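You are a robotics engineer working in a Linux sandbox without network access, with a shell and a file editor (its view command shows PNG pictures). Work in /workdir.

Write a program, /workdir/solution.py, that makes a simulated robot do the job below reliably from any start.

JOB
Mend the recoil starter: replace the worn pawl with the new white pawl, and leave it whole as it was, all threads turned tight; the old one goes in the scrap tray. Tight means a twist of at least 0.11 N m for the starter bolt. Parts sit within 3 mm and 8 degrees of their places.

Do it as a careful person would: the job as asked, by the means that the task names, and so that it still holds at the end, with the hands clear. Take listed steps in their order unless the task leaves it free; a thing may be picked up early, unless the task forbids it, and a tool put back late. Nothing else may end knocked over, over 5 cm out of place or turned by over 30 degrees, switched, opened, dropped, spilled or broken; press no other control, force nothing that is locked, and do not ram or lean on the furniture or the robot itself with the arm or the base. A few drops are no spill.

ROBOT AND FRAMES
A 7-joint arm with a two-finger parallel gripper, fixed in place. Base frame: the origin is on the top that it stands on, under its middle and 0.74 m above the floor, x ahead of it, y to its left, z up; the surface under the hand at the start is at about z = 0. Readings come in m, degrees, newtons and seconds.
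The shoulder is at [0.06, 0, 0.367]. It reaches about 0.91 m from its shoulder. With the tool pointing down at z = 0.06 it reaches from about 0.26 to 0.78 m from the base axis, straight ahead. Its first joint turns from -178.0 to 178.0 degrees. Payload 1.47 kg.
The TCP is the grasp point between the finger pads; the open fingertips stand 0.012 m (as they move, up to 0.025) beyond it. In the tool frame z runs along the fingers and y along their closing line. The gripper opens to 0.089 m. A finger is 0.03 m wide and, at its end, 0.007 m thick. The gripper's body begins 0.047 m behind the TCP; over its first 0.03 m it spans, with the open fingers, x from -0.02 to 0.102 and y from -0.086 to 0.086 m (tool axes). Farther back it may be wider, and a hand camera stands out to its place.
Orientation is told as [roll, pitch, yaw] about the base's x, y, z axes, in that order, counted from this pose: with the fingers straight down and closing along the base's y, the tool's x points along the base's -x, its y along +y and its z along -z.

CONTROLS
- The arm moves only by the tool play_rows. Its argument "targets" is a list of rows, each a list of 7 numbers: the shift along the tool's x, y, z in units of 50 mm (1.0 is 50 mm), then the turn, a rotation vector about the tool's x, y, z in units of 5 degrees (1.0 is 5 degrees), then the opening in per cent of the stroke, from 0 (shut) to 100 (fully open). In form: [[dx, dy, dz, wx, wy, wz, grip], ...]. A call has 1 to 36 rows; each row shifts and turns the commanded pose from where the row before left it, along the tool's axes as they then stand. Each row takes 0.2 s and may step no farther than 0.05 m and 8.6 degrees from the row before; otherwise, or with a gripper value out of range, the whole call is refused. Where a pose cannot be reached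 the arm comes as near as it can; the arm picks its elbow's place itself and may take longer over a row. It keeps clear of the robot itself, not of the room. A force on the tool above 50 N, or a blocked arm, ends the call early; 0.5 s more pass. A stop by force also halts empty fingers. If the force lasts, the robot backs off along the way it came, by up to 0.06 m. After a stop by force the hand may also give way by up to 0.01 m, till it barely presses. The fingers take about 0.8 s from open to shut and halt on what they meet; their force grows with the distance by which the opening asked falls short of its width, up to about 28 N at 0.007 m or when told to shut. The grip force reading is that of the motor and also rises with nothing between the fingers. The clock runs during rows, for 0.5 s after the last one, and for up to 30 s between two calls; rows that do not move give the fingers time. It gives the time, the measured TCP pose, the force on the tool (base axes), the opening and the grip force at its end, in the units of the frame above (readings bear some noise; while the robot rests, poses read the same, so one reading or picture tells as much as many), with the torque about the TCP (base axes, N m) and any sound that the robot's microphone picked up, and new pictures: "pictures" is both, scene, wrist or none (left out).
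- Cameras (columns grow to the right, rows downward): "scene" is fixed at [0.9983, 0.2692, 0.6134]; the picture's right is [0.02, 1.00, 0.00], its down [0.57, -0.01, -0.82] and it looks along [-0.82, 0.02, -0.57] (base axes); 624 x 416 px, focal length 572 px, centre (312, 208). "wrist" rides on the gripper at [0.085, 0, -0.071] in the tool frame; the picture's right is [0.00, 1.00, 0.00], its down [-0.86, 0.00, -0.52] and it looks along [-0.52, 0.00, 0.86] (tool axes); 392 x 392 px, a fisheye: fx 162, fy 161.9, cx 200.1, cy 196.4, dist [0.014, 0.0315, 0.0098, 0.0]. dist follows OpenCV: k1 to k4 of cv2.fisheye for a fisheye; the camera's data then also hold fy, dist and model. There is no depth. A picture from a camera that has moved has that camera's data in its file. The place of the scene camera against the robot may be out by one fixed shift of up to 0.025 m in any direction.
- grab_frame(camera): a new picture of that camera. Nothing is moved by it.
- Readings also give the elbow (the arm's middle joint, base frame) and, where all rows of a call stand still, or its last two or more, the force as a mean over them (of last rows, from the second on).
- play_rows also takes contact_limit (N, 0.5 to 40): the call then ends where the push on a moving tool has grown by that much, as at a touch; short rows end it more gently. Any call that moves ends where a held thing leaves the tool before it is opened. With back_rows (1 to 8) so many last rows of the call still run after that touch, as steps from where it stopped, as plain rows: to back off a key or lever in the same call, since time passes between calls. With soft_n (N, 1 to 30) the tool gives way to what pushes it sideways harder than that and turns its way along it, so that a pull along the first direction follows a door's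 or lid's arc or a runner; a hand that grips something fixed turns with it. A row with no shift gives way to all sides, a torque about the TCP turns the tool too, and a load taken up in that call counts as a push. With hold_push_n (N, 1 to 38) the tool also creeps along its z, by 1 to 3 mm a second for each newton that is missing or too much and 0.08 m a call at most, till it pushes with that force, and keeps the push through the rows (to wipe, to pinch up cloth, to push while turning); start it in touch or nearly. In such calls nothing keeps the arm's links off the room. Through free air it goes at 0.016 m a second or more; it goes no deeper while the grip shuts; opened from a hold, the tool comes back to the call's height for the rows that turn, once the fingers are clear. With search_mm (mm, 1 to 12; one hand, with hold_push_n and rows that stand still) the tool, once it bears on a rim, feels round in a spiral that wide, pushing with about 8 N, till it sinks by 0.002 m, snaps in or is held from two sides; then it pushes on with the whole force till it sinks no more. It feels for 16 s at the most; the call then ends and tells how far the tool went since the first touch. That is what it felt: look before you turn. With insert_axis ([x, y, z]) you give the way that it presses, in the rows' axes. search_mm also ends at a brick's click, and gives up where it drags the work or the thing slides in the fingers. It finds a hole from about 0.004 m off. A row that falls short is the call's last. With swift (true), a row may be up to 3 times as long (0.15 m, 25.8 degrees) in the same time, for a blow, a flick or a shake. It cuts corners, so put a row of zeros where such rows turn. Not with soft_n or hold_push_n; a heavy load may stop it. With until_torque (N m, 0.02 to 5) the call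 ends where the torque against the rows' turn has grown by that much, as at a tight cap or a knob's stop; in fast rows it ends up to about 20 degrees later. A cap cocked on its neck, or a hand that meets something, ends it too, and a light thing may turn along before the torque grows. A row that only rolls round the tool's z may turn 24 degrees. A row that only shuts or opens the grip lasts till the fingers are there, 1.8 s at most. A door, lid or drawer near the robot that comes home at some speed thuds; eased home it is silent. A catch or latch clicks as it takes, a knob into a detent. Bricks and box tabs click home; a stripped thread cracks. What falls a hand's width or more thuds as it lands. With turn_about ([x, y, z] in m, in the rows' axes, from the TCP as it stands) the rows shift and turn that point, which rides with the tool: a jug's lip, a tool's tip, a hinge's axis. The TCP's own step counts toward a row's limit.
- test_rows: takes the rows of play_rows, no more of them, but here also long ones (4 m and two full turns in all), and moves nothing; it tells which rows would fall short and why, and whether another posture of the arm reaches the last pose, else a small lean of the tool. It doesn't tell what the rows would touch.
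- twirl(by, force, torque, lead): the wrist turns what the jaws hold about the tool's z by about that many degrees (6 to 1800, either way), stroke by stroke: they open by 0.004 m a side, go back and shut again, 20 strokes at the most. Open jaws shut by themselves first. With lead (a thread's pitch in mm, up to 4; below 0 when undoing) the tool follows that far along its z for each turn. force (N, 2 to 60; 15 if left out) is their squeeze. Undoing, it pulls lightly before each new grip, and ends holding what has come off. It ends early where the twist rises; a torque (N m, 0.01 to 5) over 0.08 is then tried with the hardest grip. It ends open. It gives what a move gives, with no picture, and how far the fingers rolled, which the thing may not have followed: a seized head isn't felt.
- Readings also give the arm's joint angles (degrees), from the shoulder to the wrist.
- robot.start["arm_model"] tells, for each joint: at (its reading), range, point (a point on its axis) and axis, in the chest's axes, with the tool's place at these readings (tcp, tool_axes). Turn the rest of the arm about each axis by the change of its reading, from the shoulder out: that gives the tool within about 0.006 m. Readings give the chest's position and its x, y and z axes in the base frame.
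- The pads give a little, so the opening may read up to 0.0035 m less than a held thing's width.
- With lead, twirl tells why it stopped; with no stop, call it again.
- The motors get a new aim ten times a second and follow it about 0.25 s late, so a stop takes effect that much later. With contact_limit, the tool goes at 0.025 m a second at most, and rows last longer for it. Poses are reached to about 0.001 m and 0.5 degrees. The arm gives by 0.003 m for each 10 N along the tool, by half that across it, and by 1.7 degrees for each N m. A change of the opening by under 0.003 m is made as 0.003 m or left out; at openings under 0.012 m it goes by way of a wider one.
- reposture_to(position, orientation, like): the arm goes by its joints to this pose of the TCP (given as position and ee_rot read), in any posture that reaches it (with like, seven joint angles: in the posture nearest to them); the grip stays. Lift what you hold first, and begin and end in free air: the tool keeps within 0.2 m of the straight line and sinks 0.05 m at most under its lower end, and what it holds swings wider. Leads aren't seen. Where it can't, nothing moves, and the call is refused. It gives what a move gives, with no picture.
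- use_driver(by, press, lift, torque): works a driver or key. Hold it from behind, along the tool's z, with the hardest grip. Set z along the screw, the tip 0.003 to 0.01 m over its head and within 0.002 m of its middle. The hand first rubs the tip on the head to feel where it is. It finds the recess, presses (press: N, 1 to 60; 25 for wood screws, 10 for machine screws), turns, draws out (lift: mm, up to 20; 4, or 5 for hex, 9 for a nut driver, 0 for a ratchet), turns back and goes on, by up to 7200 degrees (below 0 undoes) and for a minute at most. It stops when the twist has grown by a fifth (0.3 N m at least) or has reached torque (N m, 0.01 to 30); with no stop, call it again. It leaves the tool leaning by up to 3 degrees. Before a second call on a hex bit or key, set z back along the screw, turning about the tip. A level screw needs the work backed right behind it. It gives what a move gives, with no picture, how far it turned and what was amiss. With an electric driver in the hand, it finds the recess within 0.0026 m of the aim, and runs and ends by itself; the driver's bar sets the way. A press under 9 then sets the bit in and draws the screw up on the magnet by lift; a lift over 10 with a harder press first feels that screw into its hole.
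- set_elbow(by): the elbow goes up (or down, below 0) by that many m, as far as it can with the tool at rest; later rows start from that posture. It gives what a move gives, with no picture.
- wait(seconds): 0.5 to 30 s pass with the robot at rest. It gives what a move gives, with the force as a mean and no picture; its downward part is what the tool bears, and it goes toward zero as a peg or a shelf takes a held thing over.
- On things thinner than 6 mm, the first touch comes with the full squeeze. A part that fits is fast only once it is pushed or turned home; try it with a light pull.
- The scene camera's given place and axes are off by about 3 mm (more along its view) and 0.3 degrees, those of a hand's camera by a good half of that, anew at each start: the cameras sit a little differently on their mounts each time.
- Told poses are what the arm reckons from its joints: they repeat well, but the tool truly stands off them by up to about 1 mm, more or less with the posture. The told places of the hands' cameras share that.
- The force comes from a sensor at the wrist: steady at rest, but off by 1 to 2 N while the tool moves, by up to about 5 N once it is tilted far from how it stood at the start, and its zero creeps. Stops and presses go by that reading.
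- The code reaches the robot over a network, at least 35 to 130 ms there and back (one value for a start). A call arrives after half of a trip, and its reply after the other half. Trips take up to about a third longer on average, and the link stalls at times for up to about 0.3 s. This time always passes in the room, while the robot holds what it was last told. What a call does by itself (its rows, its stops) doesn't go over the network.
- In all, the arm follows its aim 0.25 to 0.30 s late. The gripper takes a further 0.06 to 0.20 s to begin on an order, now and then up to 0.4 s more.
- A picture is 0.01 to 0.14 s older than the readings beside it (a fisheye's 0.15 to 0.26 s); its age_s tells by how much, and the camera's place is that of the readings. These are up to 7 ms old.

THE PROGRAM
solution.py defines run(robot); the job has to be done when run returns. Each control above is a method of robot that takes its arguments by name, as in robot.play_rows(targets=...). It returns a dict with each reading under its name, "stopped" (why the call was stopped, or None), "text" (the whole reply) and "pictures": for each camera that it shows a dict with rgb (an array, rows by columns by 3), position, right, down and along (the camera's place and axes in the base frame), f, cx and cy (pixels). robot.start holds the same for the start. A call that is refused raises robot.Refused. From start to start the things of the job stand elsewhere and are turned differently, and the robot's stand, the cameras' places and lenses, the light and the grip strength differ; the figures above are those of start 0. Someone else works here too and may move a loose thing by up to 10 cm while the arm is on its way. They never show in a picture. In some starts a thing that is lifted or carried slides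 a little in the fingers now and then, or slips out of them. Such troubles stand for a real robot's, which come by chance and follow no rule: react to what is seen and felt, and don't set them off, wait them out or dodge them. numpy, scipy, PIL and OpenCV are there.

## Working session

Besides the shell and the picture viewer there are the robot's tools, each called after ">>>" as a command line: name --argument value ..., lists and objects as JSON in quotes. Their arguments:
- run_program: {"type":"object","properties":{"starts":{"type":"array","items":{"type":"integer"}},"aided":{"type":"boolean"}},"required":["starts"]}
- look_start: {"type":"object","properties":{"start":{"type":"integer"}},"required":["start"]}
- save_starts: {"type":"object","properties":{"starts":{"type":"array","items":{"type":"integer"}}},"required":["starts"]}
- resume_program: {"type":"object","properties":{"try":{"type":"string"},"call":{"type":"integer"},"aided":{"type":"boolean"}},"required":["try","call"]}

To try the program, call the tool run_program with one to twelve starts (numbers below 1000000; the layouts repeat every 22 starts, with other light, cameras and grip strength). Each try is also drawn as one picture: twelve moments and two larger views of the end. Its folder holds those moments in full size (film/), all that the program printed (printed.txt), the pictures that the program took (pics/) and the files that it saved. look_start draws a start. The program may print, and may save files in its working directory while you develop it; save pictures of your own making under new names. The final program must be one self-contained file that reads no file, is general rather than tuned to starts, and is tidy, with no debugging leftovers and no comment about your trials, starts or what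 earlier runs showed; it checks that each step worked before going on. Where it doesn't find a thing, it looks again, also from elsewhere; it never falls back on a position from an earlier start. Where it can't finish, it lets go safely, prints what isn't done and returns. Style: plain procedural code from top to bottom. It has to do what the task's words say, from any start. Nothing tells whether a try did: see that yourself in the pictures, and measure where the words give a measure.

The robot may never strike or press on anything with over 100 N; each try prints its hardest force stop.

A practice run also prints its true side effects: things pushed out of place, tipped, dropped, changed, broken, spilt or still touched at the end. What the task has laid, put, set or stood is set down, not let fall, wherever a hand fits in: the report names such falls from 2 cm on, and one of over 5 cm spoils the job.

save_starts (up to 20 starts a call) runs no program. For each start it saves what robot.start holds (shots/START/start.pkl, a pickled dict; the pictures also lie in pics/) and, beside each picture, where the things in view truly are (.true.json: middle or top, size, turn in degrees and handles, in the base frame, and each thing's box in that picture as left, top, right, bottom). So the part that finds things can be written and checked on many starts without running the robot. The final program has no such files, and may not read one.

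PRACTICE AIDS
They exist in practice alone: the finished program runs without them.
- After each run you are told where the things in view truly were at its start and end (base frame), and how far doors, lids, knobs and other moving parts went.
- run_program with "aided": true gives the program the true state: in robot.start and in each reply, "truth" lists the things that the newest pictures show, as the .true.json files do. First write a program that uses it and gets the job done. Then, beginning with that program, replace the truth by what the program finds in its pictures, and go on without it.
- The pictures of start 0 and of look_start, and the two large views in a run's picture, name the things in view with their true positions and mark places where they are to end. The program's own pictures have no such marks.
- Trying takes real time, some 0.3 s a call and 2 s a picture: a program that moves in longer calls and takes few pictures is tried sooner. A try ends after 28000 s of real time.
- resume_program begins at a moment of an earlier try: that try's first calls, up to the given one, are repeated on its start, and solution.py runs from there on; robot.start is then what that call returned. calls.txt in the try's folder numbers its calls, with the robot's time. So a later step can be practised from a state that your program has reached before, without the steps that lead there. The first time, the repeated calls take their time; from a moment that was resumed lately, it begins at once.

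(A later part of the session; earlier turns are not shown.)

>>> run_program --starts '[0,1,2,3,6,9,10,13,15,17,18,19]' --aided true

```text
start 0: the program ran to its end; ended at 63 s after 43 calls; force stops 0; side effects: none; picture: runs/011_start0/film.png
truly, at the start (base frame, m): recoil starter middle [0.244, 0.237, 0.031], turned 45.0 degrees; white pawl middle [0.332, 0.476, 0.011], turned 60.0 degrees; guide plate middle [0.238, 0.231, 0.051], turned 45.0 degrees; brake washer middle [0.238, 0.231, 0.059], turned 45.0 degrees; starter bolt middle [0.238, 0.231, 0.057], turned 45.0 degrees; worn pawl middle [0.25, 0.26, 0.032], turned 45.0 degrees; scrap top [0.435, 0.513, 0.004], turned 36.0 degrees; pawl block middle [0.492, 0.382, 0.008], turned 36.0 degrees; scrap tray middle [0.435, 0.513, 0.015], turned 36.0 degrees; starter leaflet middle [0.118, 0.499, 0.133], turned 38.0 degrees
truly, at the end (base frame, m): recoil starter middle [0.244, 0.237, 0.031], turned 45.0 degrees; white pawl middle [0.332, 0.476, 0.011], turned 60.0 degrees; guide plate middle [0.238, 0.231, 0.051], turned 45.0 degrees; brake washer middle [0.238, 0.231, 0.059], turned 45.0 degrees; starter bolt middle [0.238, 0.231, 0.057], turned 45.0 degrees; worn pawl middle [0.25, 0.26, 0.032], turned 45.0 degrees; scrap top [0.435, 0.513, 0.004], turned 36.0 degrees; pawl block middle [0.492, 0.382, 0.008], turned 36.0 degrees; scrap tray middle [0.435, 0.513, 0.015], turned 36.0 degrees; starter leaflet middle [0.118, 0.499, 0.133], turned 38.0 degrees
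spot [0.255 0.24 ] [0.238, 0.231, 0.057]
survey 16.4 [0.3395, 0.4246, 0.3096] [98.3  0. ] err [-0.  -0.3 -0.3] F [0.1, 0.0, 0.2] w 0.0889 q [41, 8, 17, 110, -3, 62, -40] 
cal 21.8 [0.2334, 0.2332, 0.1496] [173.4  -0. ] err [-0.5 -0.7 -0.3] F [0.2, 0.3, 0.0] w 0.0889 q [57, -13, -4, 165, -2, 27, -119] 
cal 25.1 [0.2338, 0.2338, 0.1003] [93.4 -0. ] err [-0.2 -0.2  0.3] F [0.0, -0.1, 0.2] w 0.0889 q [48, 0, 5, 165, 0, 15, -41] 
cal 28.4 [0.2334, 0.2337, 0.1502] [13.3  0. ] err [-0.5 -0.3  0.2] F [0.2, 0.0, 0.0] w 0.0889 q [42, -13, 13, 165, 6, 28, 36] 
cal 31.4 [0.2335, 0.2338, 0.0999] [-66.6  -0. ] err [-0.4 -0.2 -0.1] F [0.0, 0.0, 0.1] w 0.0889 q [30, 1, 23, 165, 0, 14, 120] 
starter [2.380000e-01 2.309000e-01 4.053929e+02] [0.238, 0.231, 0.051] 45.0 [ 2.   1.   3.6 -0.2 -0.9 -0.9] 0.94
white pawl 38.6 [0.2775, 0.4664, 0.0994] [10.2 -0. ] err [-0.3  0.2  0.3] F [0.0, 0.0, 0.1] w 0.0889 q [59, 30, 6, 118, -6, 32, 59] 
white pawl 42.9 [0.3043, 0.4279, 0.099] [60.2  0. ] err [-0.3 -0.3  0. ] F [0.1, 0.2, 0.3] w 0.0889 q [47, 28, 13, 123, -12, 30, 8] 
white pawl 47.2 [0.3508, 0.4248, 0.0993] [110.2  -0. ] err [-0.2  0.3  0.3] F [-0.1, 0.0, -0.1] w 0.0889 q [37, 31, 19, 118, -18, 33, -42] 
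pawl block 53.1 [0.437, 0.3905, 0.0987] [-8.5 -0. ] err [-0.5  0.3 -0.3] F [0.2, 0.2, -0.1] w 0.0889 q [46, 34, 0, 111, 1, 35, 54] 
pawl block 57.4 [0.4503, 0.3463, 0.0991] [41.5  0. ] err [-0.4  0.6  0.1] F [0.2, 0.1, -0.1] w 0.0889 q [37, 31, 5, 116, -4, 33, 3] 
pawl block 61.7 [0.4924, 0.328, 0.0991] [91.5  0. ] err [-0.9  0.8  0.1] F [0.0, 0.0, 0.1] w 0.0889 q [26, 34, 12, 111, -11, 36, -46]

start 1: the program ran to its end; ended at 72 s after 43 calls; force stops 0; side effects: none; picture: runs/011_start1/film.png
truly, at the start (base frame, m): recoil starter middle [0.483, 0.21, 0.031], turned 112.0 degrees; white pawl middle [0.283, 0.196, 0.011], turned 94.0 degrees; guide plate middle [0.486, 0.203, 0.051], turned 112.0 degrees; brake washer middle [0.486, 0.203, 0.059], turned 112.0 degrees; starter bolt middle [0.486, 0.203, 0.057], turned 112.0 degrees; scrap top [0.211, 0.287, 0.004], turned -28.0 degrees; scrap tray middle [0.211, 0.287, 0.015], turned -28.0 degrees; pawl block middle [0.079, 0.278, 0.008], turned 177.0 degrees
truly, at the end (base frame, m): recoil starter middle [0.483, 0.21, 0.031], turned 112.0 degrees; white pawl middle [0.283, 0.196, 0.011], turned 94.0 degrees; guide plate middle [0.486, 0.203, 0.051], turned 112.0 degrees; brake washer middle [0.486, 0.203, 0.059], turned 112.0 degrees; starter bolt middle [0.486, 0.203, 0.057], turned 112.0 degrees; worn pawl middle [0.464, 0.225, 0.032], turned 112.0 degrees; scrap top [0.211, 0.287, 0.004], turned -28.0 degrees; pawl block middle [0.079, 0.278, 0.008], turned 177.0 degrees; scrap tray middle [0.211, 0.287, 0.015], turned -28.0 degrees
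spot [0.471 0.189] [0.486, 0.203, 0.057]
survey 16.3 [0.347, 0.2986, 0.3101] [85.9  0. ] err [-0.   0.1  0.1] F [0.2, -0.2, 0.3] w 0.0887 q [34, -10, 11, 130, 2, 59, -42] 
cal 21.3 [0.4832, 0.207, 0.15] [146.1  -0. ] err [0.2 0.  0. ] F [0.5, 0.2, 0.3] w 0.0887 q [19, 17, 7, 128, -4, 35, -117] 
cal 24.6 [0.4838, 0.2069, 0.1001] [66.1 -0. ] err [ 0.7 -0.1  0.1] F [0.0, 0.0, 0.1] w 0.0887 q [32, 24, -6, 128, 5, 28, -44] 
cal 27.6 [0.4835, 0.2068, 0.1504] [-13.9   0. ] err [ 0.4 -0.2  0.3] F [0.8, 0.2, -0.1] w 0.0887 q [49, 18, -23, 128, 12, 36, 32] 
cal 30.6 [0.4836, 0.2063, 0.1001] [-93.9  -0. ] err [ 0.5 -0.6  0.1] F [0.3, -0.3, 0.3] w 0.0887 q [60, 29, -33, 127, 30, 32, 98] 
starter [4.864000e-01 2.025000e-01 3.519076e+02] [0.486, 0.203, 0.051] 112.0 [ 1.4  1.4  1.5  1.2 -2.2 -0.9] 0.9
white pawl 37.9 [0.2506, 0.2402, 0.0995] [-53.7   0. ] err [ 0.1 -0.1  0.4] F [0.4, -0.1, 0.3] w 0.0887 q [60, 3, -8, 162, 1, 15, 105] 
white pawl 46.7 [0.3385, 0.2017, 0.0993] [-173.7    0. ] err [ 0.7 -0.3  0.2] F [0.4, -0.1, 0.0] w 0.0887 q [90, 13, -48, 153, 29, 20, -171] 
white pawl 51.0 [0.3228, 0.1582, 0.0995] [136.3  -0. ] err [0.  0.2 0.4] F [0.2, -0.1, 0.3] w 0.0887 q [85, 5, -50, 162, 13, 15, -114] 
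pawl block 57.6 [0.0249, 0.2867, 0.0996] [-8.9 -0. ] err [0.2 0.2 0.5] F [0.1, 0.1, 0.3] w 0.0887 q [80, 0, 17, 166, 0, 14, 106] 
pawl block 66.5 [0.1137, 0.321, 0.0994] [-128.9    0. ] err [0.1 0.2 0.3] F [0.7, -0.5, 0.1] w 0.0887 q [112, 6, -29, 158, 11, 17, -159] 
pawl block 70.7 [0.1337, 0.2794, 0.0997] [-178.9   -0. ] err [-0.2  0.3  0.6] F [0.4, -0.1, 0.2] w 0.0887 q [105, 0, -29, 166, 1, 14, -107]

start 2: the program ran to its end; ended at 63 s after 43 calls; force stops 0; side effects: none; picture: runs/011_start2/film.png
truly, at the start (base frame, m): recoil starter middle [0.305, 0.154, 0.031], turned -7.0 degrees; white pawl middle [0.589, 0.101, 0.011], turned 150.0 degrees; guide plate middle [0.297, 0.156, 0.051], turned -7.0 degrees; brake washer middle [0.297, 0.156, 0.059], turned -7.0 degrees; starter bolt middle [0.297, 0.156, 0.057], turned -7.0 degrees; scrap top [0.598, 0.297, 0.004], turned 11.0 degrees; starter leaflet middle [0.281, 0.461, 0.133], turned 27.0 degrees; scrap tray middle [0.598, 0.297, 0.015], turned 11.0 degrees; pawl block middle [0.596, 0.154, 0.008], turned 11.0 degrees
truly, at the end (base frame, m): recoil starter middle [0.305, 0.154, 0.031], turned -7.0 degrees; white pawl middle [0.589, 0.101, 0.011], turned 150.0 degrees; guide plate middle [0.297, 0.156, 0.051], turned -7.0 degrees; brake washer middle [0.297, 0.156, 0.059], turned -7.0 degrees; starter bolt middle [0.297, 0.156, 0.057], turned -7.0 degrees; worn pawl middle [0.328, 0.164, 0.032], turned -7.0 degrees; scrap top [0.598, 0.297, 0.004], turned 11.0 degrees; pawl block middle [0.596, 0.154, 0.008], turned 11.0 degrees; scrap tray middle [0.598, 0.297, 0.015], turned 11.0 degrees
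spot [0.294 0.165] [0.297, 0.156, 0.057]
survey 17.0 [0.4517, 0.2758, 0.3101] [74.9  0. ] err [0.2 0.3 0.1] F [0.1, -0.3, -0.4] w 0.0888 q [28, 3, 7, 117, 0, 61, -40] 
cal 22.1 [0.2972, 0.1624, 0.1497] [154.4  -0. ] err [ 0.2  0.3 -0.2] F [0.1, -0.1, 0.1] w 0.0888 q [46, -13, -13, 165, -7, 28, -115] 
cal 25.4 [0.2975, 0.1623, 0.1005] [74.3 -0. ] err [0.4 0.3 0.4] F [-0.1, -0.1, 0.0] w 0.0888 q [38, 0, -4, 166, 0, 15, -40] 
cal 28.5 [0.2971, 0.1624, 0.1512] [-5.7  0. ] err [0.1 0.3 1. ] F [-0.1, 0.1, -0.4] w 0.0888 q [30, -14, 5, 166, 3, 28, 38] 
cal 31.5 [0.2966, 0.1624, 0.1004] [-85.6   0. ] err [-0.3  0.3  0.4] F [0.1, 0.1, 0.0] w 0.0888 q [19, 0, 16, 166, 0, 14, 120] 
starter [2.977000e-01 1.564000e-01 3.527201e+02] [0.297, 0.156, 0.051] -7.0 [ 2.4  1.8 -0.9  4.8 -2.  -0.5] 0.91
white pawl 38.9 [0.5462, 0.1354, 0.1003] [-39.2   0. ] err [-0.1 -0.3  1.1] F [0.0, -0.4, -0.2] w 0.0888 q [26, 29, -10, 121, 10, 31, 48] 
white pawl 43.4 [0.5341, 0.0908, 0.0998] [10.8 -0. ] err [-0.7  0.1  0.7] F [-0.3, 0.1, 0.0] w 0.0888 q [16, 26, -5, 126, 5, 29, -3] 
white pawl 47.6 [0.5617, 0.0532, 0.1005] [60.8 -0. ] err [-0.4  0.2  1.3] F [0.1, 0.1, -0.4] w 0.0888 q [5, 28, 1, 120, -1, 31, -54] 
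pawl block 53.0 [0.5505, 0.1846, 0.1007] [-34.  -0.] err [ 0.1 -0.1  1.5] F [-0.4, -0.1, -0.1] w 0.0888 q [30, 31, -10, 116, 9, 34, 48] 
pawl block 57.2 [0.5425, 0.1396, 0.1002] [16. -0.] err [-0.5  0.7  1. ] F [-0.3, 0.2, -0.1] w 0.0888 q [20, 28, -4, 121, 3, 31, -2] 
pawl block 61.5 [0.5734, 0.1043, 0.1003] [66. -0.] err [-0.2  0.5  1.1] F [0.0, 0.2, -0.2] w 0.0888 q [10, 31, 1, 116, -1, 33, -54]

start 3: the program ran to its end; ended at 74 s after 43 calls; force stops 0; side effects: none; picture: runs/011_start3/film.png
truly, at the start (base frame, m): recoil starter middle [0.409, 0.254, 0.031], turned 164.0 degrees; white pawl middle [0.37, 0.124, 0.011], turned 69.0 degrees; guide plate middle [0.417, 0.251, 0.051], turned 164.0 degrees; brake washer middle [0.417, 0.251, 0.059], turned 164.0 degrees; starter bolt middle [0.417, 0.251, 0.057], turned 164.0 degrees; worn pawl middle [0.386, 0.248, 0.032], turned 164.0 degrees; scrap top [0.182, 0.207, 0.004], turned 88.0 degrees; scrap tray middle [0.182, 0.207, 0.015], turned 88.0 degrees; starter leaflet middle [0.39, -0.128, 0.133], turned 160.0 degrees
truly, at the end (base frame, m): recoil starter middle [0.409, 0.254, 0.031], turned 164.0 degrees; white pawl middle [0.37, 0.124, 0.011], turned 69.0 degrees; guide plate middle [0.417, 0.251, 0.051], turned 164.0 degrees; brake washer middle [0.417, 0.251, 0.059], turned 164.0 degrees; starter bolt middle [0.417, 0.251, 0.057], turned 164.0 degrees; worn pawl middle [0.386, 0.248, 0.032], turned 164.0 degrees; scrap top [0.182, 0.207, 0.004], turned 88.0 degrees; pawl block middle [0.077, 0.26, 0.008], turned 177.0 degrees; scrap tray middle [0.182, 0.207, 0.015], turned 88.0 degrees
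spot [0.408 0.249] [0.417, 0.251, 0.057]
survey 16.9 [0.3101, 0.2946, 0.3102] [89.4 -0. ] err [-0.  -0.2  0.2] F [0.0, -0.1, -0.2] w 0.0887 q [21, -17, 26, 135, 9, 60, -47] 
cal 21.7 [0.4144, 0.2557, 0.1495] [155.8   0. ] err [ 0.3  0.6 -0.4] F [-0.2, -0.2, 0.0] w 0.0887 q [11, 13, 24, 135, -10, 33, -113] 
cal 24.9 [0.4144, 0.2549, 0.1001] [75.8 -0. ] err [ 0.3 -0.1  0.1] F [-0.1, -0.1, 0.0] w 0.0887 q [26, 20, 9, 136, -7, 25, -35] 
cal 28.2 [0.4137, 0.2551, 0.1493] [-4.2 -0. ] err [-0.3  0.1 -0.6] F [-0.1, -0.1, -0.2] w 0.0887 q [38, 12, -2, 136, 1, 32, 39] 
cal 31.6 [0.4142, 0.2548, 0.0994] [-84.2   0. ] err [ 0.2 -0.2 -0.5] F [0.0, -0.2, 0.1] w 0.0887 q [50, 20, -13, 136, 10, 25, 112] 
starter [4.167000e-01 2.508000e-01 2.835811e+02] [0.417, 0.251, 0.051] 164.0 [ 1.   1.6 -1.   3.5 -3.  -0.9] 0.97
white pawl 39.8 [0.3539, 0.177, 0.0992] [-73.2   0. ] err [-0.2  0.3  0.2] F [-0.1, -0.1, 0.0] w 0.0887 q [29, 8, 2, 155, -1, 17, 105] 
white pawl 49.0 [0.4242, 0.1109, 0.0997] [166.8   0. ] err [ 0.6 -0.5  0.6] F [0.1, 0.0, 0.1] w 0.0887 q [34, 13, -16, 147, 10, 20, -158] 
white pawl 53.3 [0.3955, 0.0752, 0.0998] [116.8   0. ] err [0.6 0.3 0.7] F [-0.1, -0.2, 0.0] w 0.0887 q [30, 8, -16, 155, 7, 18, -110] 
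pawl block 59.6 [0.0228, 0.2687, 0.1163] [-8.7  0. ] err [0.1 0.3 0.1] F [-0.1, 0.1, 0.0] w 0.0887 q [52, -11, 53, 168, 25, 20, 89] 
pawl block 68.5 [0.1122, 0.3033, 0.0986] [-128.7    0. ] err [ 0.7  0.3 -0.3] F [-0.1, -0.2, 0.0] w 0.0887 q [87, 3, -6, 162, 2, 15, -153] 
pawl block 72.4 [0.1322, 0.2617, 0.1164] [-178.7   -0. ] err [ 0.2  0.4 -0. ] F [0.1, 0.1, 0.0] w 0.0887 q [76, -7, -2, 169, -1, 18, -106]

start 6: the program ran to its end; ended at 64 s after 43 calls; force stops 0; side effects: none; picture: runs/011_start6/film.png
truly, at the start (base frame, m): recoil starter middle [0.295, 0.364, 0.031], turned -8.0 degrees; white pawl middle [0.602, 0.495, 0.011], turned 87.0 degrees; guide plate middle [0.287, 0.365, 0.051], turned -8.0 degrees; brake washer middle [0.287, 0.365, 0.059], turned -8.0 degrees; starter bolt middle [0.287, 0.365, 0.057], turned -8.0 degrees; scrap top [0.445, 0.586, 0.004], turned 37.0 degrees; starter leaflet middle [0.007, 0.49, 0.133], turned 32.0 degrees
truly, at the end (base frame, m): recoil starter middle [0.295, 0.364, 0.031], turned -8.0 degrees; white pawl middle [0.602, 0.495, 0.011], turned 87.0 degrees; guide plate middle [0.287, 0.365, 0.051], turned -8.0 degrees; brake washer middle [0.287, 0.365, 0.059], turned -8.0 degrees; starter bolt middle [0.287, 0.365, 0.057], turned -8.0 degrees; worn pawl middle [0.317, 0.373, 0.032], turned -8.0 degrees; scrap top [0.445, 0.586, 0.004], turned 37.0 degrees; pawl block middle [0.504, 0.456, 0.008], turned 37.0 degrees; scrap tray middle [0.445, 0.586, 0.015], turned 37.0 degrees
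spot [0.3   0.375] [0.287, 0.365, 0.057]
survey 16.8 [0.3601, 0.5099, 0.3099] [101.9   0. ] err [-0.4 -0.6 -0.1] F [0.2, 0.0, 0.1] w 0.0889 q [51, 25, 10, 88, -4, 68, -40] 
cal 22.1 [0.285, 0.3689, 0.1494] [178.6  -0. ] err [-0.  -0.1 -0.5] F [-0.1, -0.2, -0.1] w 0.0889 q [48, 11, 10, 137, -4, 32, -117] 
cal 25.2 [0.2855, 0.3684, 0.1] [98.6  0. ] err [ 0.4 -0.5  0. ] F [0.0, -0.5, 0.1] w 0.0889 q [59, 19, -1, 137, 0, 24, -40] 
cal 28.4 [0.2851, 0.3685, 0.1496] [18.6 -0. ] err [ 0.1 -0.4 -0.3] F [0.1, -0.2, 0.2] w 0.0889 q [74, 12, -15, 136, 5, 33, 36] 
cal 31.7 [0.285, 0.3682, 0.1011] [-61.4  -0. ] err [-0.  -0.7  0.9] F [-0.2, -0.3, 0.0] w 0.0889 q [85, 21, -25, 136, 20, 26, 105] 
starter [2.86700e-01 3.65000e-01 3.51954e+02] [0.287, 0.365, 0.051] -8.0 [ 0.6  1.1 -1.9  4.6 -4.6 -1.7] 0.95
white pawl 39.6 [0.5472, 0.5018, 0.0985] [-7.6  0. ] err [-0.2 -0.4 -0.4] F [-0.1, -0.5, 0.4] w 0.0889 q [55, 66, -19, 54, 19, 62, 46] 
white pawl 44.0 [0.5615, 0.4578, 0.099] [42.4 -0. ] err [ 0.1 -0.1  0. ] F [0.0, -0.1, 0.2] w 0.0889 q [51, 59, -14, 66, 14, 56, -6] 
white pawl 48.4 [0.6042, 0.4398, 0.0991] [92.4 -0. ] err [-0.1 -0.2  0.1] F [0.4, -0.1, 0.3] w 0.0889 q [41, 64, -4, 55, 4, 61, -55] 
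pawl block 54.1 [0.4494, 0.4596, 0.0994] [-4.2 -0. ] err [ 0.2 -0.4  0.3] F [-0.1, -0.2, 0.2] w 0.0889 q [67, 45, -21, 94, 21, 45, 41] 
pawl block 58.6 [0.4651, 0.4167, 0.0993] [45.8  0. ] err [-0.5  0.1  0.2] F [-0.1, -0.3, 0.0] w 0.0889 q [57, 40, -13, 101, 13, 40, -8] 
pawl block 63.0 [0.5092, 0.4011, 0.0993] [95.8 -0. ] err [-0.3 -0.1  0.3] F [-0.2, -0.1, -0.2] w 0.0889 q [47, 43, -6, 94, 6, 43, -58]

start 9: the program ran to its end; ended at 62 s after 43 calls; force stops 0; side effects: none; picture: runs/011_start9/film.png
truly, at the start (base frame, m): recoil starter middle [0.028, -0.239, 0.031], turned -97.0 degrees; white pawl middle [0.099, -0.68, 0.011], turned 111.0 degrees; guide plate middle [0.029, -0.231, 0.051], turned -97.0 degrees; brake washer middle [0.029, -0.231, 0.059], turned -97.0 degrees; starter bolt middle [0.029, -0.231, 0.057], turned -97.0 degrees; worn pawl middle [0.037, -0.262, 0.032], turned -97.0 degrees; scrap top [0.1, -0.51, 0.004], turned 1.0 degrees; starter leaflet middle [0.333, -0.37, 0.133], turned -97.0 degrees; scrap tray middle [0.1, -0.51, 0.015], turned 1.0 degrees; pawl block middle [0.016, -0.615, 0.008], turned -91.0 degrees
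truly, at the end (base frame, m): recoil starter middle [0.028, -0.239, 0.031], turned -97.0 degrees; white pawl middle [0.099, -0.68, 0.011], turned 111.0 degrees; guide plate middle [0.029, -0.231, 0.051], turned -97.0 degrees; brake washer middle [0.029, -0.231, 0.059], turned -97.0 degrees; starter bolt middle [0.029, -0.231, 0.057], turned -97.0 degrees; worn pawl middle [0.037, -0.262, 0.032], turned -97.0 degrees; scrap top [0.1, -0.51, 0.004], turned 1.0 degrees; pawl block middle [0.016, -0.615, 0.008], turned -91.0 degrees; scrap tray middle [0.1, -0.51, 0.015], turned 1.0 degrees; starter leaflet middle [0.333, -0.37, 0.133], turned -97.0 degrees
spot [ 0.027 -0.246] [0.029, -0.231, 0.057]
survey 13.4 [0.0637, -0.3245, 0.3095] [-44.4   0. ] err [-0.3  0.  -0.4] F [-0.1, -0.2, -0.6] w 0.0887 q [-66, -30, -21, 146, -12, 63, -34] 
cal 18.5 [0.0358, -0.2311, 0.1501] [24.1  0. ] err [-0.2 -0.1  0.1] F [-0.2, -0.2, -0.2] w 0.0887 q [-86, -27, -14, 176, -12, 31, -112] 
cal 21.6 [0.0363, -0.2306, 0.0999] [-55.9  -0. ] err [ 0.3  0.3 -0.1] F [0.0, -0.2, -0.3] w 0.0887 q [-95, -9, -1, 176, 0, 13, -40] 
cal 24.9 [0.0362, -0.231, 0.1494] [-135.9    0. ] err [ 0.2 -0.  -0.5] F [-0.2, -0.2, -0.5] w 0.0887 q [-108, -27, 17, 176, 15, 31, 30] 
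cal 28.3 [0.0357, -0.2306, 0.1001] [144.  -0.] err [-0.3  0.3  0.1] F [-0.1, -0.1, 0.0] w 0.0887 q [-124, -10, 37, 175, 26, 14, 103] 
starter [ 2.910000e-02 -2.321000e-01  2.635448e+02] [0.029, -0.231, 0.051] -97.0 [ 0.8  1.1  0.9  2.4 -6.9  0.6] 0.97
white pawl 37.1 [0.1382, -0.6421, 0.0995] [-136.7    0. ] err [-0.7  0.1  0.4] F [-0.3, -0.6, 0.0] w 0.0887 q [-90, 51, 10, 80, -10, 50, 59] 
white pawl 41.5 [0.0958, -0.6246, 0.0992] [-86.7  -0. ] err [-0.   0.4  0.2] F [0.0, -0.3, -0.3] w 0.0887 q [-101, 49, 18, 87, -19, 48, 11] 
white pawl 45.8 [0.0547, -0.6464, 0.0992] [-36.7   0. ] err [-0.2  0.6  0.2] F [-0.1, -0.3, -0.5] w 0.0887 q [-109, 55, 26, 79, -27, 53, -39] 
pawl block 51.5 [0.0599, -0.5821, 0.0987] [-144.1    0. ] err [-0.5  0.6 -0.3] F [0.0, -0.4, -0.4] w 0.0887 q [-98, 40, 9, 100, -9, 40, 60] 
pawl block 55.9 [0.0194, -0.5598, 0.0992] [-94.1   0. ] err [-0.4  0.3  0.2] F [0.0, -0.5, -0.4] w 0.0887 q [-110, 38, 17, 106, -17, 38, 11] 
pawl block 60.2 [-0.0232, -0.5759, 0.0987] [-44.1  -0. ] err [ 0.3  0.7 -0.3] F [0.0, -0.1, -0.6] w 0.0887 q [-119, 43, 24, 100, -24, 43, -39]

start 10: the program ran to its end; ended at 55 s after 37 calls; force stops 0; side effects: none; picture: runs/011_start10/film.png
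truly, at the start (base frame, m): recoil starter middle [0.13, -0.223, 0.031], turned -48.0 degrees; white pawl middle [0.514, -0.603, 0.011], turned 73.0 degrees; guide plate middle [0.125, -0.217, 0.051], turned -48.0 degrees; brake washer middle [0.125, -0.217, 0.059], turned -48.0 degrees; starter bolt middle [0.125, -0.217, 0.057], turned -48.0 degrees; worn pawl middle [0.153, -0.23, 0.032], turned -48.0 degrees; scrap top [0.372, -0.277, 0.004], turned 115.0 degrees; starter leaflet middle [0.591, -0.084, 0.133], turned -60.0 degrees; scrap tray middle [0.372, -0.277, 0.015], turned 115.0 degrees
truly, at the end (base frame, m): recoil starter middle [0.13, -0.223, 0.031], turned -48.0 degrees; white pawl middle [0.514, -0.603, 0.011], turned 73.0 degrees; guide plate middle [0.125, -0.217, 0.051], turned -48.0 degrees; brake washer middle [0.125, -0.217, 0.059], turned -48.0 degrees; worn pawl middle [0.153, -0.23, 0.032], turned -48.0 degrees; scrap top [0.372, -0.277, 0.004], turned 115.0 degrees; pawl block middle [0.365, -0.521, 0.008], turned -59.0 degrees; scrap tray middle [0.372, -0.277, 0.015], turned 115.0 degrees
spot [ 0.126 -0.228] [0.125, -0.217, 0.057]
survey 15.0 [0.2725, -0.2283, 0.3099] [-7.6  0. ] err [ 0.  -0.2 -0.1] F [0.2, -0.1, -0.1] w 0.089 q [-19, -34, -25, 148, -15, 64, -26] 
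cal 20.9 [0.1284, -0.213, 0.1502] [47.9 -0. ] err [-0.5  0.   0.2] F [0.1, 0.1, 0.3] w 0.089 q [-15, -70, -76, 171, -73, 73, -71] 
cal 24.1 [0.1289, -0.2128, 0.0996] [-32.  -0.] err [-0.1  0.2 -0.4] F [-0.1, 0.0, 0.0] w 0.089 q [-8, -59, -91, 170, -85, 59, 12] 
cal 27.5 [0.1293, -0.2129, 0.1494] [-112.    0.] err [ 0.3  0.1 -0.5] F [0.0, -0.2, -0.2] w 0.089 q [-19, -58, -71, 172, -67, 61, 84] 
cal 30.9 [0.1288, -0.2133, 0.1002] [167.9   0. ] err [-0.2 -0.3  0.2] F [0.1, -0.2, 0.1] w 0.089 q [-10, -35, -85, 171, -74, 36, 168] 
starter [ 1.248000e-01 -2.165000e-01  3.118865e+02] [0.125, -0.217, 0.051] -48.0 [-0.1  0.1  1.4  4.3 -2.1 -2.9] 0.95
no reach
white pawl 40.3 [0.4813, -0.5587, 0.0988] [-53.  -0.] err [ 0.3  0.3 -0.2] F [0.0, 0.0, 0.0] w 0.089 q [102, -81, -115, 51, -67, 77, 21] 
no reach
pawl block 45.0 [0.3834, -0.4688, 0.0984] [-109.6    0. ] err [-0.1  0.4 -0.5] F [-0.2, -0.1, 0.2] w 0.089 q [75, -64, -117, 99, -65, 62, 91] 
pawl block 49.5 [0.3375, -0.4734, 0.0986] [-59.6  -0. ] err [ 0.2  0.1 -0.3] F [-0.1, 0.2, 0.0] w 0.089 q [65, -68, -110, 104, -71, 66, 40] 
pawl block 54.0 [0.311, -0.5111, 0.0993] [-9.7  0. ] err [0.2 0.6 0.3] F [-0.1, -0.1, 0.1] w 0.089 q [62, -73, -108, 98, -74, 71, -15]

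start 13: the program crashed; ended at 41 s after 27 calls; force stops 0; side effects: none; picture: runs/011_start13/film.png
truly, at the start (base frame, m): recoil starter middle [0.329, -0.409, 0.031], turned 43.0 degrees; white pawl middle [0.2, 0.092, 0.011], turned 18.0 degrees; guide plate middle [0.323, -0.414, 0.051], turned 43.0 degrees; brake washer middle [0.323, -0.414, 0.059], turned 43.0 degrees; starter bolt middle [0.323, -0.414, 0.057], turned 43.0 degrees; worn pawl middle [0.336, -0.386, 0.032], turned 43.0 degrees; scrap top [0.231, -0.138, 0.004], turned 163.0 degrees; starter leaflet middle [0.022, -0.407, 0.133], turned 92.0 degrees; scrap tray middle [0.231, -0.138, 0.015], turned 163.0 degrees; pawl block middle [0.256, 0.066, 0.008], turned 124.0 degrees
truly, at the end (base frame, m): recoil starter middle [0.329, -0.409, 0.031], turned 43.0 degrees; white pawl middle [0.2, 0.092, 0.011], turned 18.0 degrees; guide plate middle [0.323, -0.414, 0.051], turned 43.0 degrees; brake washer middle [0.323, -0.414, 0.059], turned 43.0 degrees; starter bolt middle [0.323, -0.414, 0.057], turned 43.0 degrees; worn pawl middle [0.336, -0.386, 0.032], turned 43.0 degrees; scrap top [0.231, -0.138, 0.004], turned 163.0 degrees; pawl block middle [0.256, 0.066, 0.008], turned 124.0 degrees; stabilizer bottle middle [0.166, 0.403, 0.04], turned 104.0 degrees; scrap tray middle [0.231, -0.138, 0.015], turned 163.0 degrees; label feeder middle [-0.013, 0.435, 0.038], turned 104.0 degrees; air filter box middle [0.24, 0.499, 0.016], turned 108.0 degrees; spark plug box middle [0.137, 0.519, 0.013], turned 98.0 degrees
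spot [ 0.324 -0.429] [0.323, -0.414, 0.057]
survey 14.1 [0.2805, -0.2233, 0.3095] [-6.2 -0. ] err [ 0.4  0.2 -0.4] F [0.4, -0.2, -0.2] w 0.0888 q [-28, -31, -15, 148, -9, 63, -31] 
cal 19.4 [0.3263, -0.4169, 0.1501] [62.7 -0. ] err [-0.6  0.1  0.1] F [0.4, -0.3, 0.0] w 0.0888 q [-44, 21, -14, 123, 8, 37, -126] 
cal 22.7 [0.3267, -0.4171, 0.1004] [-17.4   0. ] err [-0.3 -0.1  0.3] F [0.1, -0.3, -0.3] w 0.0888 q [-32, 30, -25, 122, 23, 33, -56] 
cal 25.8 [0.3273, -0.4174, 0.1503] [-97.4  -0. ] err [ 0.3 -0.3  0.3] F [0.5, 0.0, -0.1] w 0.0888 q [-13, 29, -46, 121, 31, 42, 18] 
cal 28.8 [0.3269, -0.4172, 0.1007] [-177.4   -0. ] err [-0.1 -0.2  0.6] F [0.3, 0.1, -0.5] w 0.0888 q [-7, 42, -52, 119, 50, 44, 86] 
starter [ 3.233000e-01 -4.143000e-01  4.027967e+02] [0.323, -0.414, 0.051] 43.0 [-0.4  1.4  2.2  2.8  2.9  1.3] 0.95
Traceback (most recent call last):
  File "solution.py", line 445, in run
    go(job, raised(P, 0.07), P, rest=2); D[name].append(pic()); short(job, name)
    ~~^^^^^^^^^^^^^^^^^^^^^^^^^^^^^^^^^
  File "solution.py", line 203, in go
    return play(job, poses[1:] + poses[-1:] * rest, **options)
  File "solution.py", line 159, in play
    stopped = note(job, job["robot"].play_rows(targets=np.round(rows, 6).tolist(), **options))["stopped"]
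                        ~~~~~~~~~~~~~~~~~~~~~~^^^^^^^^^^^^^^^^^^^^^^^^^^^^^^^^^^^^^^^^^^^^^^^
Refused: row 1 steps farther than a row can; nothing moved

start 15: the program ran to its end; ended at 64 s after 43 calls; force stops 0; side effects: none; picture: runs/011_start15/film.png
truly, at the start (base frame, m): recoil starter middle [0.334, 0.089, 0.031], turned 3.0 degrees; white pawl middle [0.498, -0.085, 0.006], turned 100.0 degrees; guide plate middle [0.326, 0.088, 0.051], turned 3.0 degrees; brake washer middle [0.326, 0.088, 0.059], turned 3.0 degrees; starter bolt middle [0.326, 0.088, 0.057], turned 3.0 degrees; worn pawl middle [0.355, 0.101, 0.032], turned 3.0 degrees; scrap top [0.665, 0.133, 0.004], turned -5.0 degrees; starter leaflet middle [0.314, 0.403, 0.133], turned 1.0 degrees; scrap tray middle [0.665, 0.133, 0.015], turned -5.0 degrees; pawl block middle [0.532, -0.056, 0.008], turned -13.0 degrees
truly, at the end (base frame, m): recoil starter middle [0.334, 0.089, 0.031], turned 3.0 degrees; white pawl middle [0.498, -0.085, 0.006], turned 100.0 degrees; guide plate middle [0.326, 0.088, 0.051], turned 3.0 degrees; brake washer middle [0.326, 0.088, 0.059], turned 3.0 degrees; starter bolt middle [0.326, 0.088, 0.057], turned 3.0 degrees; worn pawl middle [0.355, 0.101, 0.032], turned 3.0 degrees; scrap top [0.665, 0.133, 0.004], turned -5.0 degrees; pawl block middle [0.532, -0.056, 0.008], turned -13.0 degrees; scrap tray middle [0.665, 0.133, 0.015], turned -5.0 degrees
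spot [0.33  0.066] [0.326, 0.088, 0.057]
survey 17.6 [0.4994, 0.161, 0.3099] [59.2  0. ] err [-0.1  0.  -0.1] F [0.1, 0.1, 0.0] w 0.0889 q [6, 1, 14, 119, 0, 60, -39] 
cal 22.8 [0.3266, 0.0935, 0.1502] [139.2  -0. ] err [-0.3  0.4  0.2] F [0.1, 0.1, 0.0] w 0.0889 q [21, -14, -2, 166, -2, 28, -119] 
cal 26.1 [0.3269, 0.0933, 0.1008] [59.2 -0. ] err [-0.1  0.3  0.7] F [-0.1, 0.0, 0.1] w 0.0889 q [12, -1, 8, 167, 0, 14, -40] 
cal 29.3 [0.3274, 0.0936, 0.1505] [-20.8  -0. ] err [0.3 0.5 0.4] F [-0.1, 0.1, 0.0] w 0.0889 q [5, -15, 16, 166, 9, 28, 34] 
cal 32.4 [0.3267, 0.0934, 0.101] [-100.8   -0. ] err [-0.3  0.3  0.9] F [-0.1, 0.0, 0.2] w 0.0889 q [-8, -1, 28, 167, 3, 14, 118] 
starter [3.263000e-01 8.800000e-02 3.627978e+02] [0.326, 0.088, 0.051] 3.0 [ 2.7  0.8  1.   1.8 -2.2 -0.6] 0.94
white pawl 40.1 [0.471, -0.0371, 0.1006] [-61.  -0.] err [-0.3 -0.2  1.4] F [-0.1, 0.0, 0.1] w 0.0889 q [-6, 16, 1, 141, 0, 23, 56] 
white pawl 44.4 [0.4434, -0.074, 0.1004] [-11.  -0.] err [-0.5  0.4  1.2] F [-0.1, 0.0, 0.1] w 0.0889 q [-10, 14, 0, 146, 0, 21, 0] 
white pawl 48.7 [0.4548, -0.119, 0.0983] [39.  0.] err [-0.4  0.5 -0.6] F [-0.2, 0.1, 0.1] w 0.0889 q [-18, 17, 1, 141, -1, 22, -55] 
pawl block 54.0 [0.502, -0.0099, 0.0984] [-56.7  -0. ] err [ 0.1  0.1 -0.5] F [-0.3, 0.2, 0.1] w 0.0889 q [-1, 20, 0, 135, 0, 25, 55] 
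pawl block 58.4 [0.477, -0.0486, 0.0988] [-6.8  0. ] err [-0.3  0.8 -0.1] F [-0.3, -0.1, 0.2] w 0.0889 q [-8, 18, 1, 139, -1, 23, 1] 
pawl block 62.7 [0.4921, -0.0933, 0.0998] [43.2  0. ] err [0.1 0.3 0.7] F [-0.3, 0.1, 0.2] w 0.0889 q [-15, 20, 2, 135, -2, 25, -54]

start 17: the program ran to its end; ended at 64 s after 43 calls; force stops 0; side effects: none; picture: runs/011_start17/film.png
truly, at the start (base frame, m): recoil starter middle [0.302, 0.129, 0.031], turned 47.0 degrees; white pawl middle [0.519, -0.028, 0.011], turned -116.0 degrees; guide plate middle [0.297, 0.123, 0.051], turned 47.0 degrees; brake washer middle [0.297, 0.123, 0.059], turned 47.0 degrees; starter bolt middle [0.297, 0.123, 0.057], turned 47.0 degrees; scrap top [0.565, 0.129, 0.004], turned -86.0 degrees; scrap tray middle [0.565, 0.129, 0.015], turned -86.0 degrees; pawl block middle [0.656, 0.091, 0.008], turned 3.0 degrees; starter leaflet middle [0.367, 0.453, 0.133], turned 4.0 degrees
truly, at the end (base frame, m): recoil starter middle [0.302, 0.129, 0.031], turned 47.0 degrees; white pawl middle [0.519, -0.028, 0.011], turned -116.0 degrees; guide plate middle [0.297, 0.123, 0.051], turned 47.0 degrees; brake washer middle [0.297, 0.123, 0.059], turned 47.0 degrees; starter bolt middle [0.297, 0.123, 0.057], turned 47.0 degrees; worn pawl middle [0.308, 0.153, 0.032], turned 47.0 degrees; scrap top [0.565, 0.129, 0.004], turned -86.0 degrees; pawl block middle [0.656, 0.091, 0.008], turned 3.0 degrees; scrap tray middle [0.565, 0.129, 0.015], turned -86.0 degrees
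spot [0.294 0.108] [0.297, 0.123, 0.057]
survey 17.2 [0.4335, 0.1784, 0.3103] [64.1 -0. ] err [-0.  -0.5  0.3] F [-0.2, 0.4, 0.3] w 0.0888 q [74, -14, -46, 130, -12, 60, -29] 
cal 22.3 [0.297, 0.1257, 0.1504] [148.  -0.] err [-0.  -0.3  0.4] F [-0.1, 0.1, 0.1] w 0.0888 q [81, -31, -64, 166, -47, 39, -87] 
cal 25.6 [0.2971, 0.1252, 0.1002] [68. -0.] err [ 0.1 -0.7  0.2] F [-0.1, 0.4, -0.1] w 0.0888 q [84, -5, -61, 169, -19, 14, -27] 
cal 28.9 [0.2967, 0.1253, 0.1499] [-12.   0.] err [-0.2 -0.6 -0.1] F [0.3, 0.0, 0.4] w 0.0888 q [59, -21, -38, 168, -26, 30, 57] 
cal 32.2 [0.2973, 0.1256, 0.1] [-92.   0.] err [ 0.3 -0.3  0. ] F [0.1, 0.1, 0.4] w 0.0888 q [51, -3, -25, 169, -6, 14, 124] 
starter [2.969000e-01 1.230000e-01 4.076061e+02] [0.297, 0.123, 0.051] 47.0 [ 0.3  0.5 -1.3  2.3 -2.9 -0.5] 0.98
white pawl 39.8 [0.4863, 0.0159, 0.1003] [-53.5   0. ] err [ 0.  -0.3  1.1] F [0.0, 0.2, 0.1] w 0.0888 q [48, 26, -43, 136, 36, 29, 30] 
white pawl 44.2 [0.4637, -0.0251, 0.1001] [-3.5 -0. ] err [-0.3 -0.4  0.9] F [0.1, -0.3, 0.0] w 0.0888 q [41, 21, -40, 141, 32, 26, -24] 
white pawl 48.5 [0.481, -0.0685, 0.1008] [46.5  0. ] err [-0.1 -0.5 -0. ] F [0.2, 0.4, 0.0] w 0.0888 q [31, 23, -37, 136, 31, 28, -78] 
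pawl block 53.6 [0.6143, 0.1264, 0.0979] [-41.3  -0. ] err [-0.3 -0.8 -0.9] F [-0.3, 0.0, -0.1] w 0.0888 q [50, 49, -44, 102, 44, 48, 27] 
pawl block 58.0 [0.6014, 0.0826, 0.0988] [ 8.7 -0. ] err [-0.2 -0.1 -0.2] F [-0.1, -0.4, 0.0] w 0.0888 q [42, 42, -37, 108, 36, 42, -24] 
pawl block 62.3 [0.6274, 0.0437, 0.0991] [58.7 -0. ] err [-0.  -0.3  0.1] F [0.2, 0.0, 0.0] w 0.0888 q [30, 42, -28, 103, 28, 42, -72]

start 18: the program ran to its end; ended at 64 s after 43 calls; force stops 0; side effects: none; picture: runs/011_start18/film.png
truly, at the start (base frame, m): recoil starter middle [0.371, 0.163, 0.031], turned 80.0 degrees; white pawl middle [0.572, 0.278, 0.011], turned 111.0 degrees; guide plate middle [0.369, 0.155, 0.051], turned 80.0 degrees; brake washer middle [0.369, 0.155, 0.059], turned 80.0 degrees; starter bolt middle [0.369, 0.155, 0.057], turned 80.0 degrees; scrap top [0.586, 0.341, 0.004], turned 14.0 degrees; starter leaflet middle [0.24, 0.505, 0.133], turned 19.0 degrees; scrap tray middle [0.586, 0.341, 0.015], turned 14.0 degrees; pawl block middle [0.592, 0.198, 0.008], turned 14.0 degrees
truly, at the end (base frame, m): recoil starter middle [0.371, 0.163, 0.031], turned 80.0 degrees; white pawl middle [0.376, 0.125, 0.032], turned -100.0 degrees; white pawl middle [0.572, 0.278, 0.011], turned 111.0 degrees; guide plate middle [0.369, 0.155, 0.051], turned 80.0 degrees; brake washer middle [0.369, 0.155, 0.059], turned 80.0 degrees; starter bolt middle [0.369, 0.155, 0.057], turned 80.0 degrees; scrap top [0.586, 0.341, 0.004], turned 14.0 degrees; pawl block middle [0.592, 0.198, 0.008], turned 14.0 degrees; scrap tray middle [0.586, 0.341, 0.015], turned 14.0 degrees
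spot [0.384 0.153] [0.369, 0.155, 0.057]
survey 17.0 [0.4785, 0.302, 0.3102] [76.1  0. ] err [-0.   0.   0.2] F [-0.3, 0.3, 0.1] w 0.0888 q [25, 10, 11, 108, -2, 62, -39] 
cal 22.3 [0.3693, 0.1614, 0.1498] [147.7   0. ] err [ 0.3 -0.5 -0.2] F [-0.1, 0.1, -0.1] w 0.0888 q [30, -2, -3, 154, 0, 29, -120] 
cal 25.4 [0.3698, 0.1612, 0.0999] [67.7 -0. ] err [ 0.7 -0.7 -0.1] F [-0.1, 0.1, -0.1] w 0.0888 q [33, 8, -5, 154, 2, 18, -42] 
cal 28.7 [0.3689, 0.1618, 0.1494] [-12.3   0. ] err [-0.1 -0.2 -0.5] F [0.0, -0.2, 0.0] w 0.0888 q [36, -2, -9, 154, -1, 28, 40] 
cal 32.0 [0.3693, 0.1617, 0.0997] [-92.3   0. ] err [ 0.3 -0.3 -0.3] F [-0.1, -0.2, -0.1] w 0.0888 q [43, 9, -14, 154, 7, 18, 115] 
starter [3.695000e-01 1.553000e-01 1.997626e+02] [0.369, 0.155, 0.051] 80.0 [ 0.9  1.6 -3.7  2.7 -2.4 -2.5] 0.96
white pawl 39.1 [0.5209, 0.2974, 0.0997] [-21.5   0. ] err [ 0.1 -0.6  0.6] F [0.0, 0.0, -0.2] w 0.0888 q [46, 36, -14, 109, 13, 36, 46] 
white pawl 43.4 [0.5236, 0.251, 0.0998] [28.5 -0. ] err [-0.1 -0.7  0.7] F [-0.2, -0.1, 0.4] w 0.0888 q [34, 32, -6, 115, 6, 34, -4] 
white pawl 47.8 [0.5614, 0.2237, 0.0996] [78.5 -0. ] err [ 0.3 -0.3  0.5] F [0.0, 0.0, 0.2] w 0.0888 q [24, 35, 0, 110, 0, 36, -54] 
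pawl block 53.5 [0.5438, 0.2243, 0.099] [-29.6   0. ] err [-0.3 -0.7  0. ] F [-0.3, 0.1, 0.3] w 0.0888 q [40, 34, -16, 113, 15, 35, 44] 
pawl block 57.9 [0.5406, 0.1785, 0.0996] [20.4  0. ] err [ 0.1 -0.3  0.5] F [-0.2, 0.0, -0.2] w 0.0888 q [31, 30, -10, 119, 10, 32, -7] 
pawl block 62.2 [0.5735, 0.1463, 0.0996] [70.4 -0. ] err [-0.1  0.1  0.5] F [-0.3, 0.2, 0.2] w 0.0888 q [20, 32, -5, 114, 4, 34, -57]

start 19: the program ran to its end; ended at 69 s after 43 calls; force stops 0; side effects: none; picture: runs/011_start19/film.png
truly, at the start (base frame, m): recoil starter middle [0.251, -0.116, 0.031], turned -51.0 degrees; white pawl middle [0.218, -0.094, 0.032], turned 129.0 degrees; white pawl middle [0.106, -0.294, 0.011], turned -124.0 degrees; guide plate middle [0.246, -0.109, 0.051], turned -51.0 degrees; brake washer middle [0.246, -0.109, 0.059], turned -51.0 degrees; starter bolt middle [0.246, -0.109, 0.057], turned -51.0 degrees; scrap top [0.419, -0.28, 0.004], turned -56.0 degrees; pawl block middle [0.286, -0.333, 0.008], turned -56.0 degrees; scrap tray middle [0.419, -0.28, 0.015], turned -56.0 degrees
truly, at the end (base frame, m): recoil starter middle [0.251, -0.116, 0.031], turned -51.0 degrees; white pawl middle [0.218, -0.094, 0.032], turned 129.0 degrees; white pawl middle [0.106, -0.294, 0.011], turned -124.0 degrees; guide plate middle [0.246, -0.109, 0.051], turned -51.0 degrees; brake washer middle [0.246, -0.109, 0.059], turned -51.0 degrees; starter bolt middle [0.246, -0.109, 0.057], turned -51.0 degrees; worn pawl middle [0.273, -0.124, 0.032], turned -51.0 degrees; scrap top [0.419, -0.28, 0.004], turned -56.0 degrees; pawl block middle [0.286, -0.333, 0.008], turned -56.0 degrees; scrap tray middle [0.419, -0.28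, 0.015], turned -56.0 degrees; starter leaflet middle [0.421, 0.041, 0.133], turned -56.0 degrees
spot [ 0.228 -0.099] [0.246, -0.109, 0.057]
survey 14.8 [0.3437, -0.1539, 0.31] [9.2 0. ] err [-0.3  0.5  0. ] F [0.3, 0.0, 0.0] w 0.0887 q [-25, -28, -3, 146, -2, 62, -36] 
cal 20.0 [0.2491, -0.1079, 0.1501] [90.3  0. ] err [0.1 0.1 0.1] F [0.1, 0.0, 0.1] w 0.0887 q [-8, -34, -33, 178, -31, 36, -101] 
cal 23.5 [0.2494, -0.108, 0.1009] [10.2 -0. ] err [ 0.3 -0.   0.8] F [0.1, 0.0, 0.3] w 0.0887 q [-18, -12, -18, 179, -16, 14, -30] 
cal 26.6 [0.2492, -0.1084, 0.1508] [-69.8  -0. ] err [ 0.2 -0.3  0.7] F [0.2, 0.1, 0.2] w 0.0887 q [-30, -31, 0, 179, 0, 33, 40] 
cal 29.8 [0.2485, -0.108, 0.101] [-149.7    0. ] err [-0.4 -0.   0.8] F [-0.1, 0.0, 0.1] w 0.0887 q [-42, -12, 19, 179, 17, 14, 109] 
starter [ 2.4590e-01 -1.0970e-01  3.0897e+02] [0.246, -0.109, 0.051] -51.0 [ 0.6  2.1  4.2 -1.3  1.6  1.2] 0.95
white pawl 39.0 [0.1605, -0.2901, 0.1008] [-176.1    0. ] err [-0.3  0.1  1.5] F [0.2, 0.1, 0.2] w 0.0887 q [-67, 2, -3, 162, 0, 15, 105] 
white pawl 48.3 [0.082, -0.3437, 0.1007] [63.9  0. ] err [ 0.2 -0.3  1.5] F [0.3, 0.0, 0.3] w 0.0887 q [-42, 10, -40, 154, 21, 19, -166] 
white pawl 52.6 [0.0531, -0.3074, 0.0981] [13.9  0. ] err [ 0.4 -0.2 -0.7] F [0.3, 0.4, 0.3] w 0.0887 q [-44, 5, -44, 162, 13, 15, -115] 
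pawl block 58.5 [0.3011, -0.2802, 0.0987] [-105.8   -0. ] err [ 0.1 -0.1 -0.3] F [0.4, 0.1, 0.3] w 0.0887 q [-37, 12, -11, 150, 7, 19, 51] 
pawl block 63.0 [0.2556, -0.2877, 0.0986] [-55.8   0. ] err [ 0.4 -0.2 -0.3] F [0.2, 0.2, 0.4] w 0.0887 q [-36, 9, -18, 154, 10, 18, -7] 
pawl block 67.3 [0.232, -0.3271, 0.099] [-5.8 -0. ] err [0.6 0.3 0. ] F [0.3, 0.2, 0.3] w 0.0887 q [-36, 12, -23, 150, 15, 20, -67]
```

```bash
cd /workdir && mkdir -p keep/d && for s in 0 1 2 3 6 9 10 15 17 18 19; do cp runs/011_start$s/data.pkl keep/d/$s.pkl; done; du -sh keep/d; tail -5 runs/011_start13/calls.txt | cut -c1-600; ls runs/011_start13 runs/011_start13/pics; mkdir -p keep/011_13; cp runs/011_start13/pics/* keep/011_13/; grep -i short runs/011_start3/calls.txt | cut -c1-700
```

```text
125M	keep/d
22 25.8 s grab_frame
23 28.8 s play_rows
24 28.9 s grab_frame
25 32.8 s play_rows
26 40.5 s play_rows
runs/011_start13:
calls.txt
film
film.png
pics
printed.txt
solution.py

runs/011_start13/pics:
000_scene.json
000_scene.png
000_wrist.json
000_wrist.png
001_scene.json
001_scene.png
004_wrist.json
004_wrist.png
007_wrist.json
007_wrist.png
009_wrist.json
009_wrist.png
012_wrist.json
012_wrist.png
014_wrist.json
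014_wrist.png
016_wrist.json
016_wrist.png
017_scene.json
017_scene.png
021_wrist.json
021_wrist.png
023_wrist.json
023_wrist.png
026_wrist.json
026_wrist.png
028_wrist.json
028_wrist.png
```

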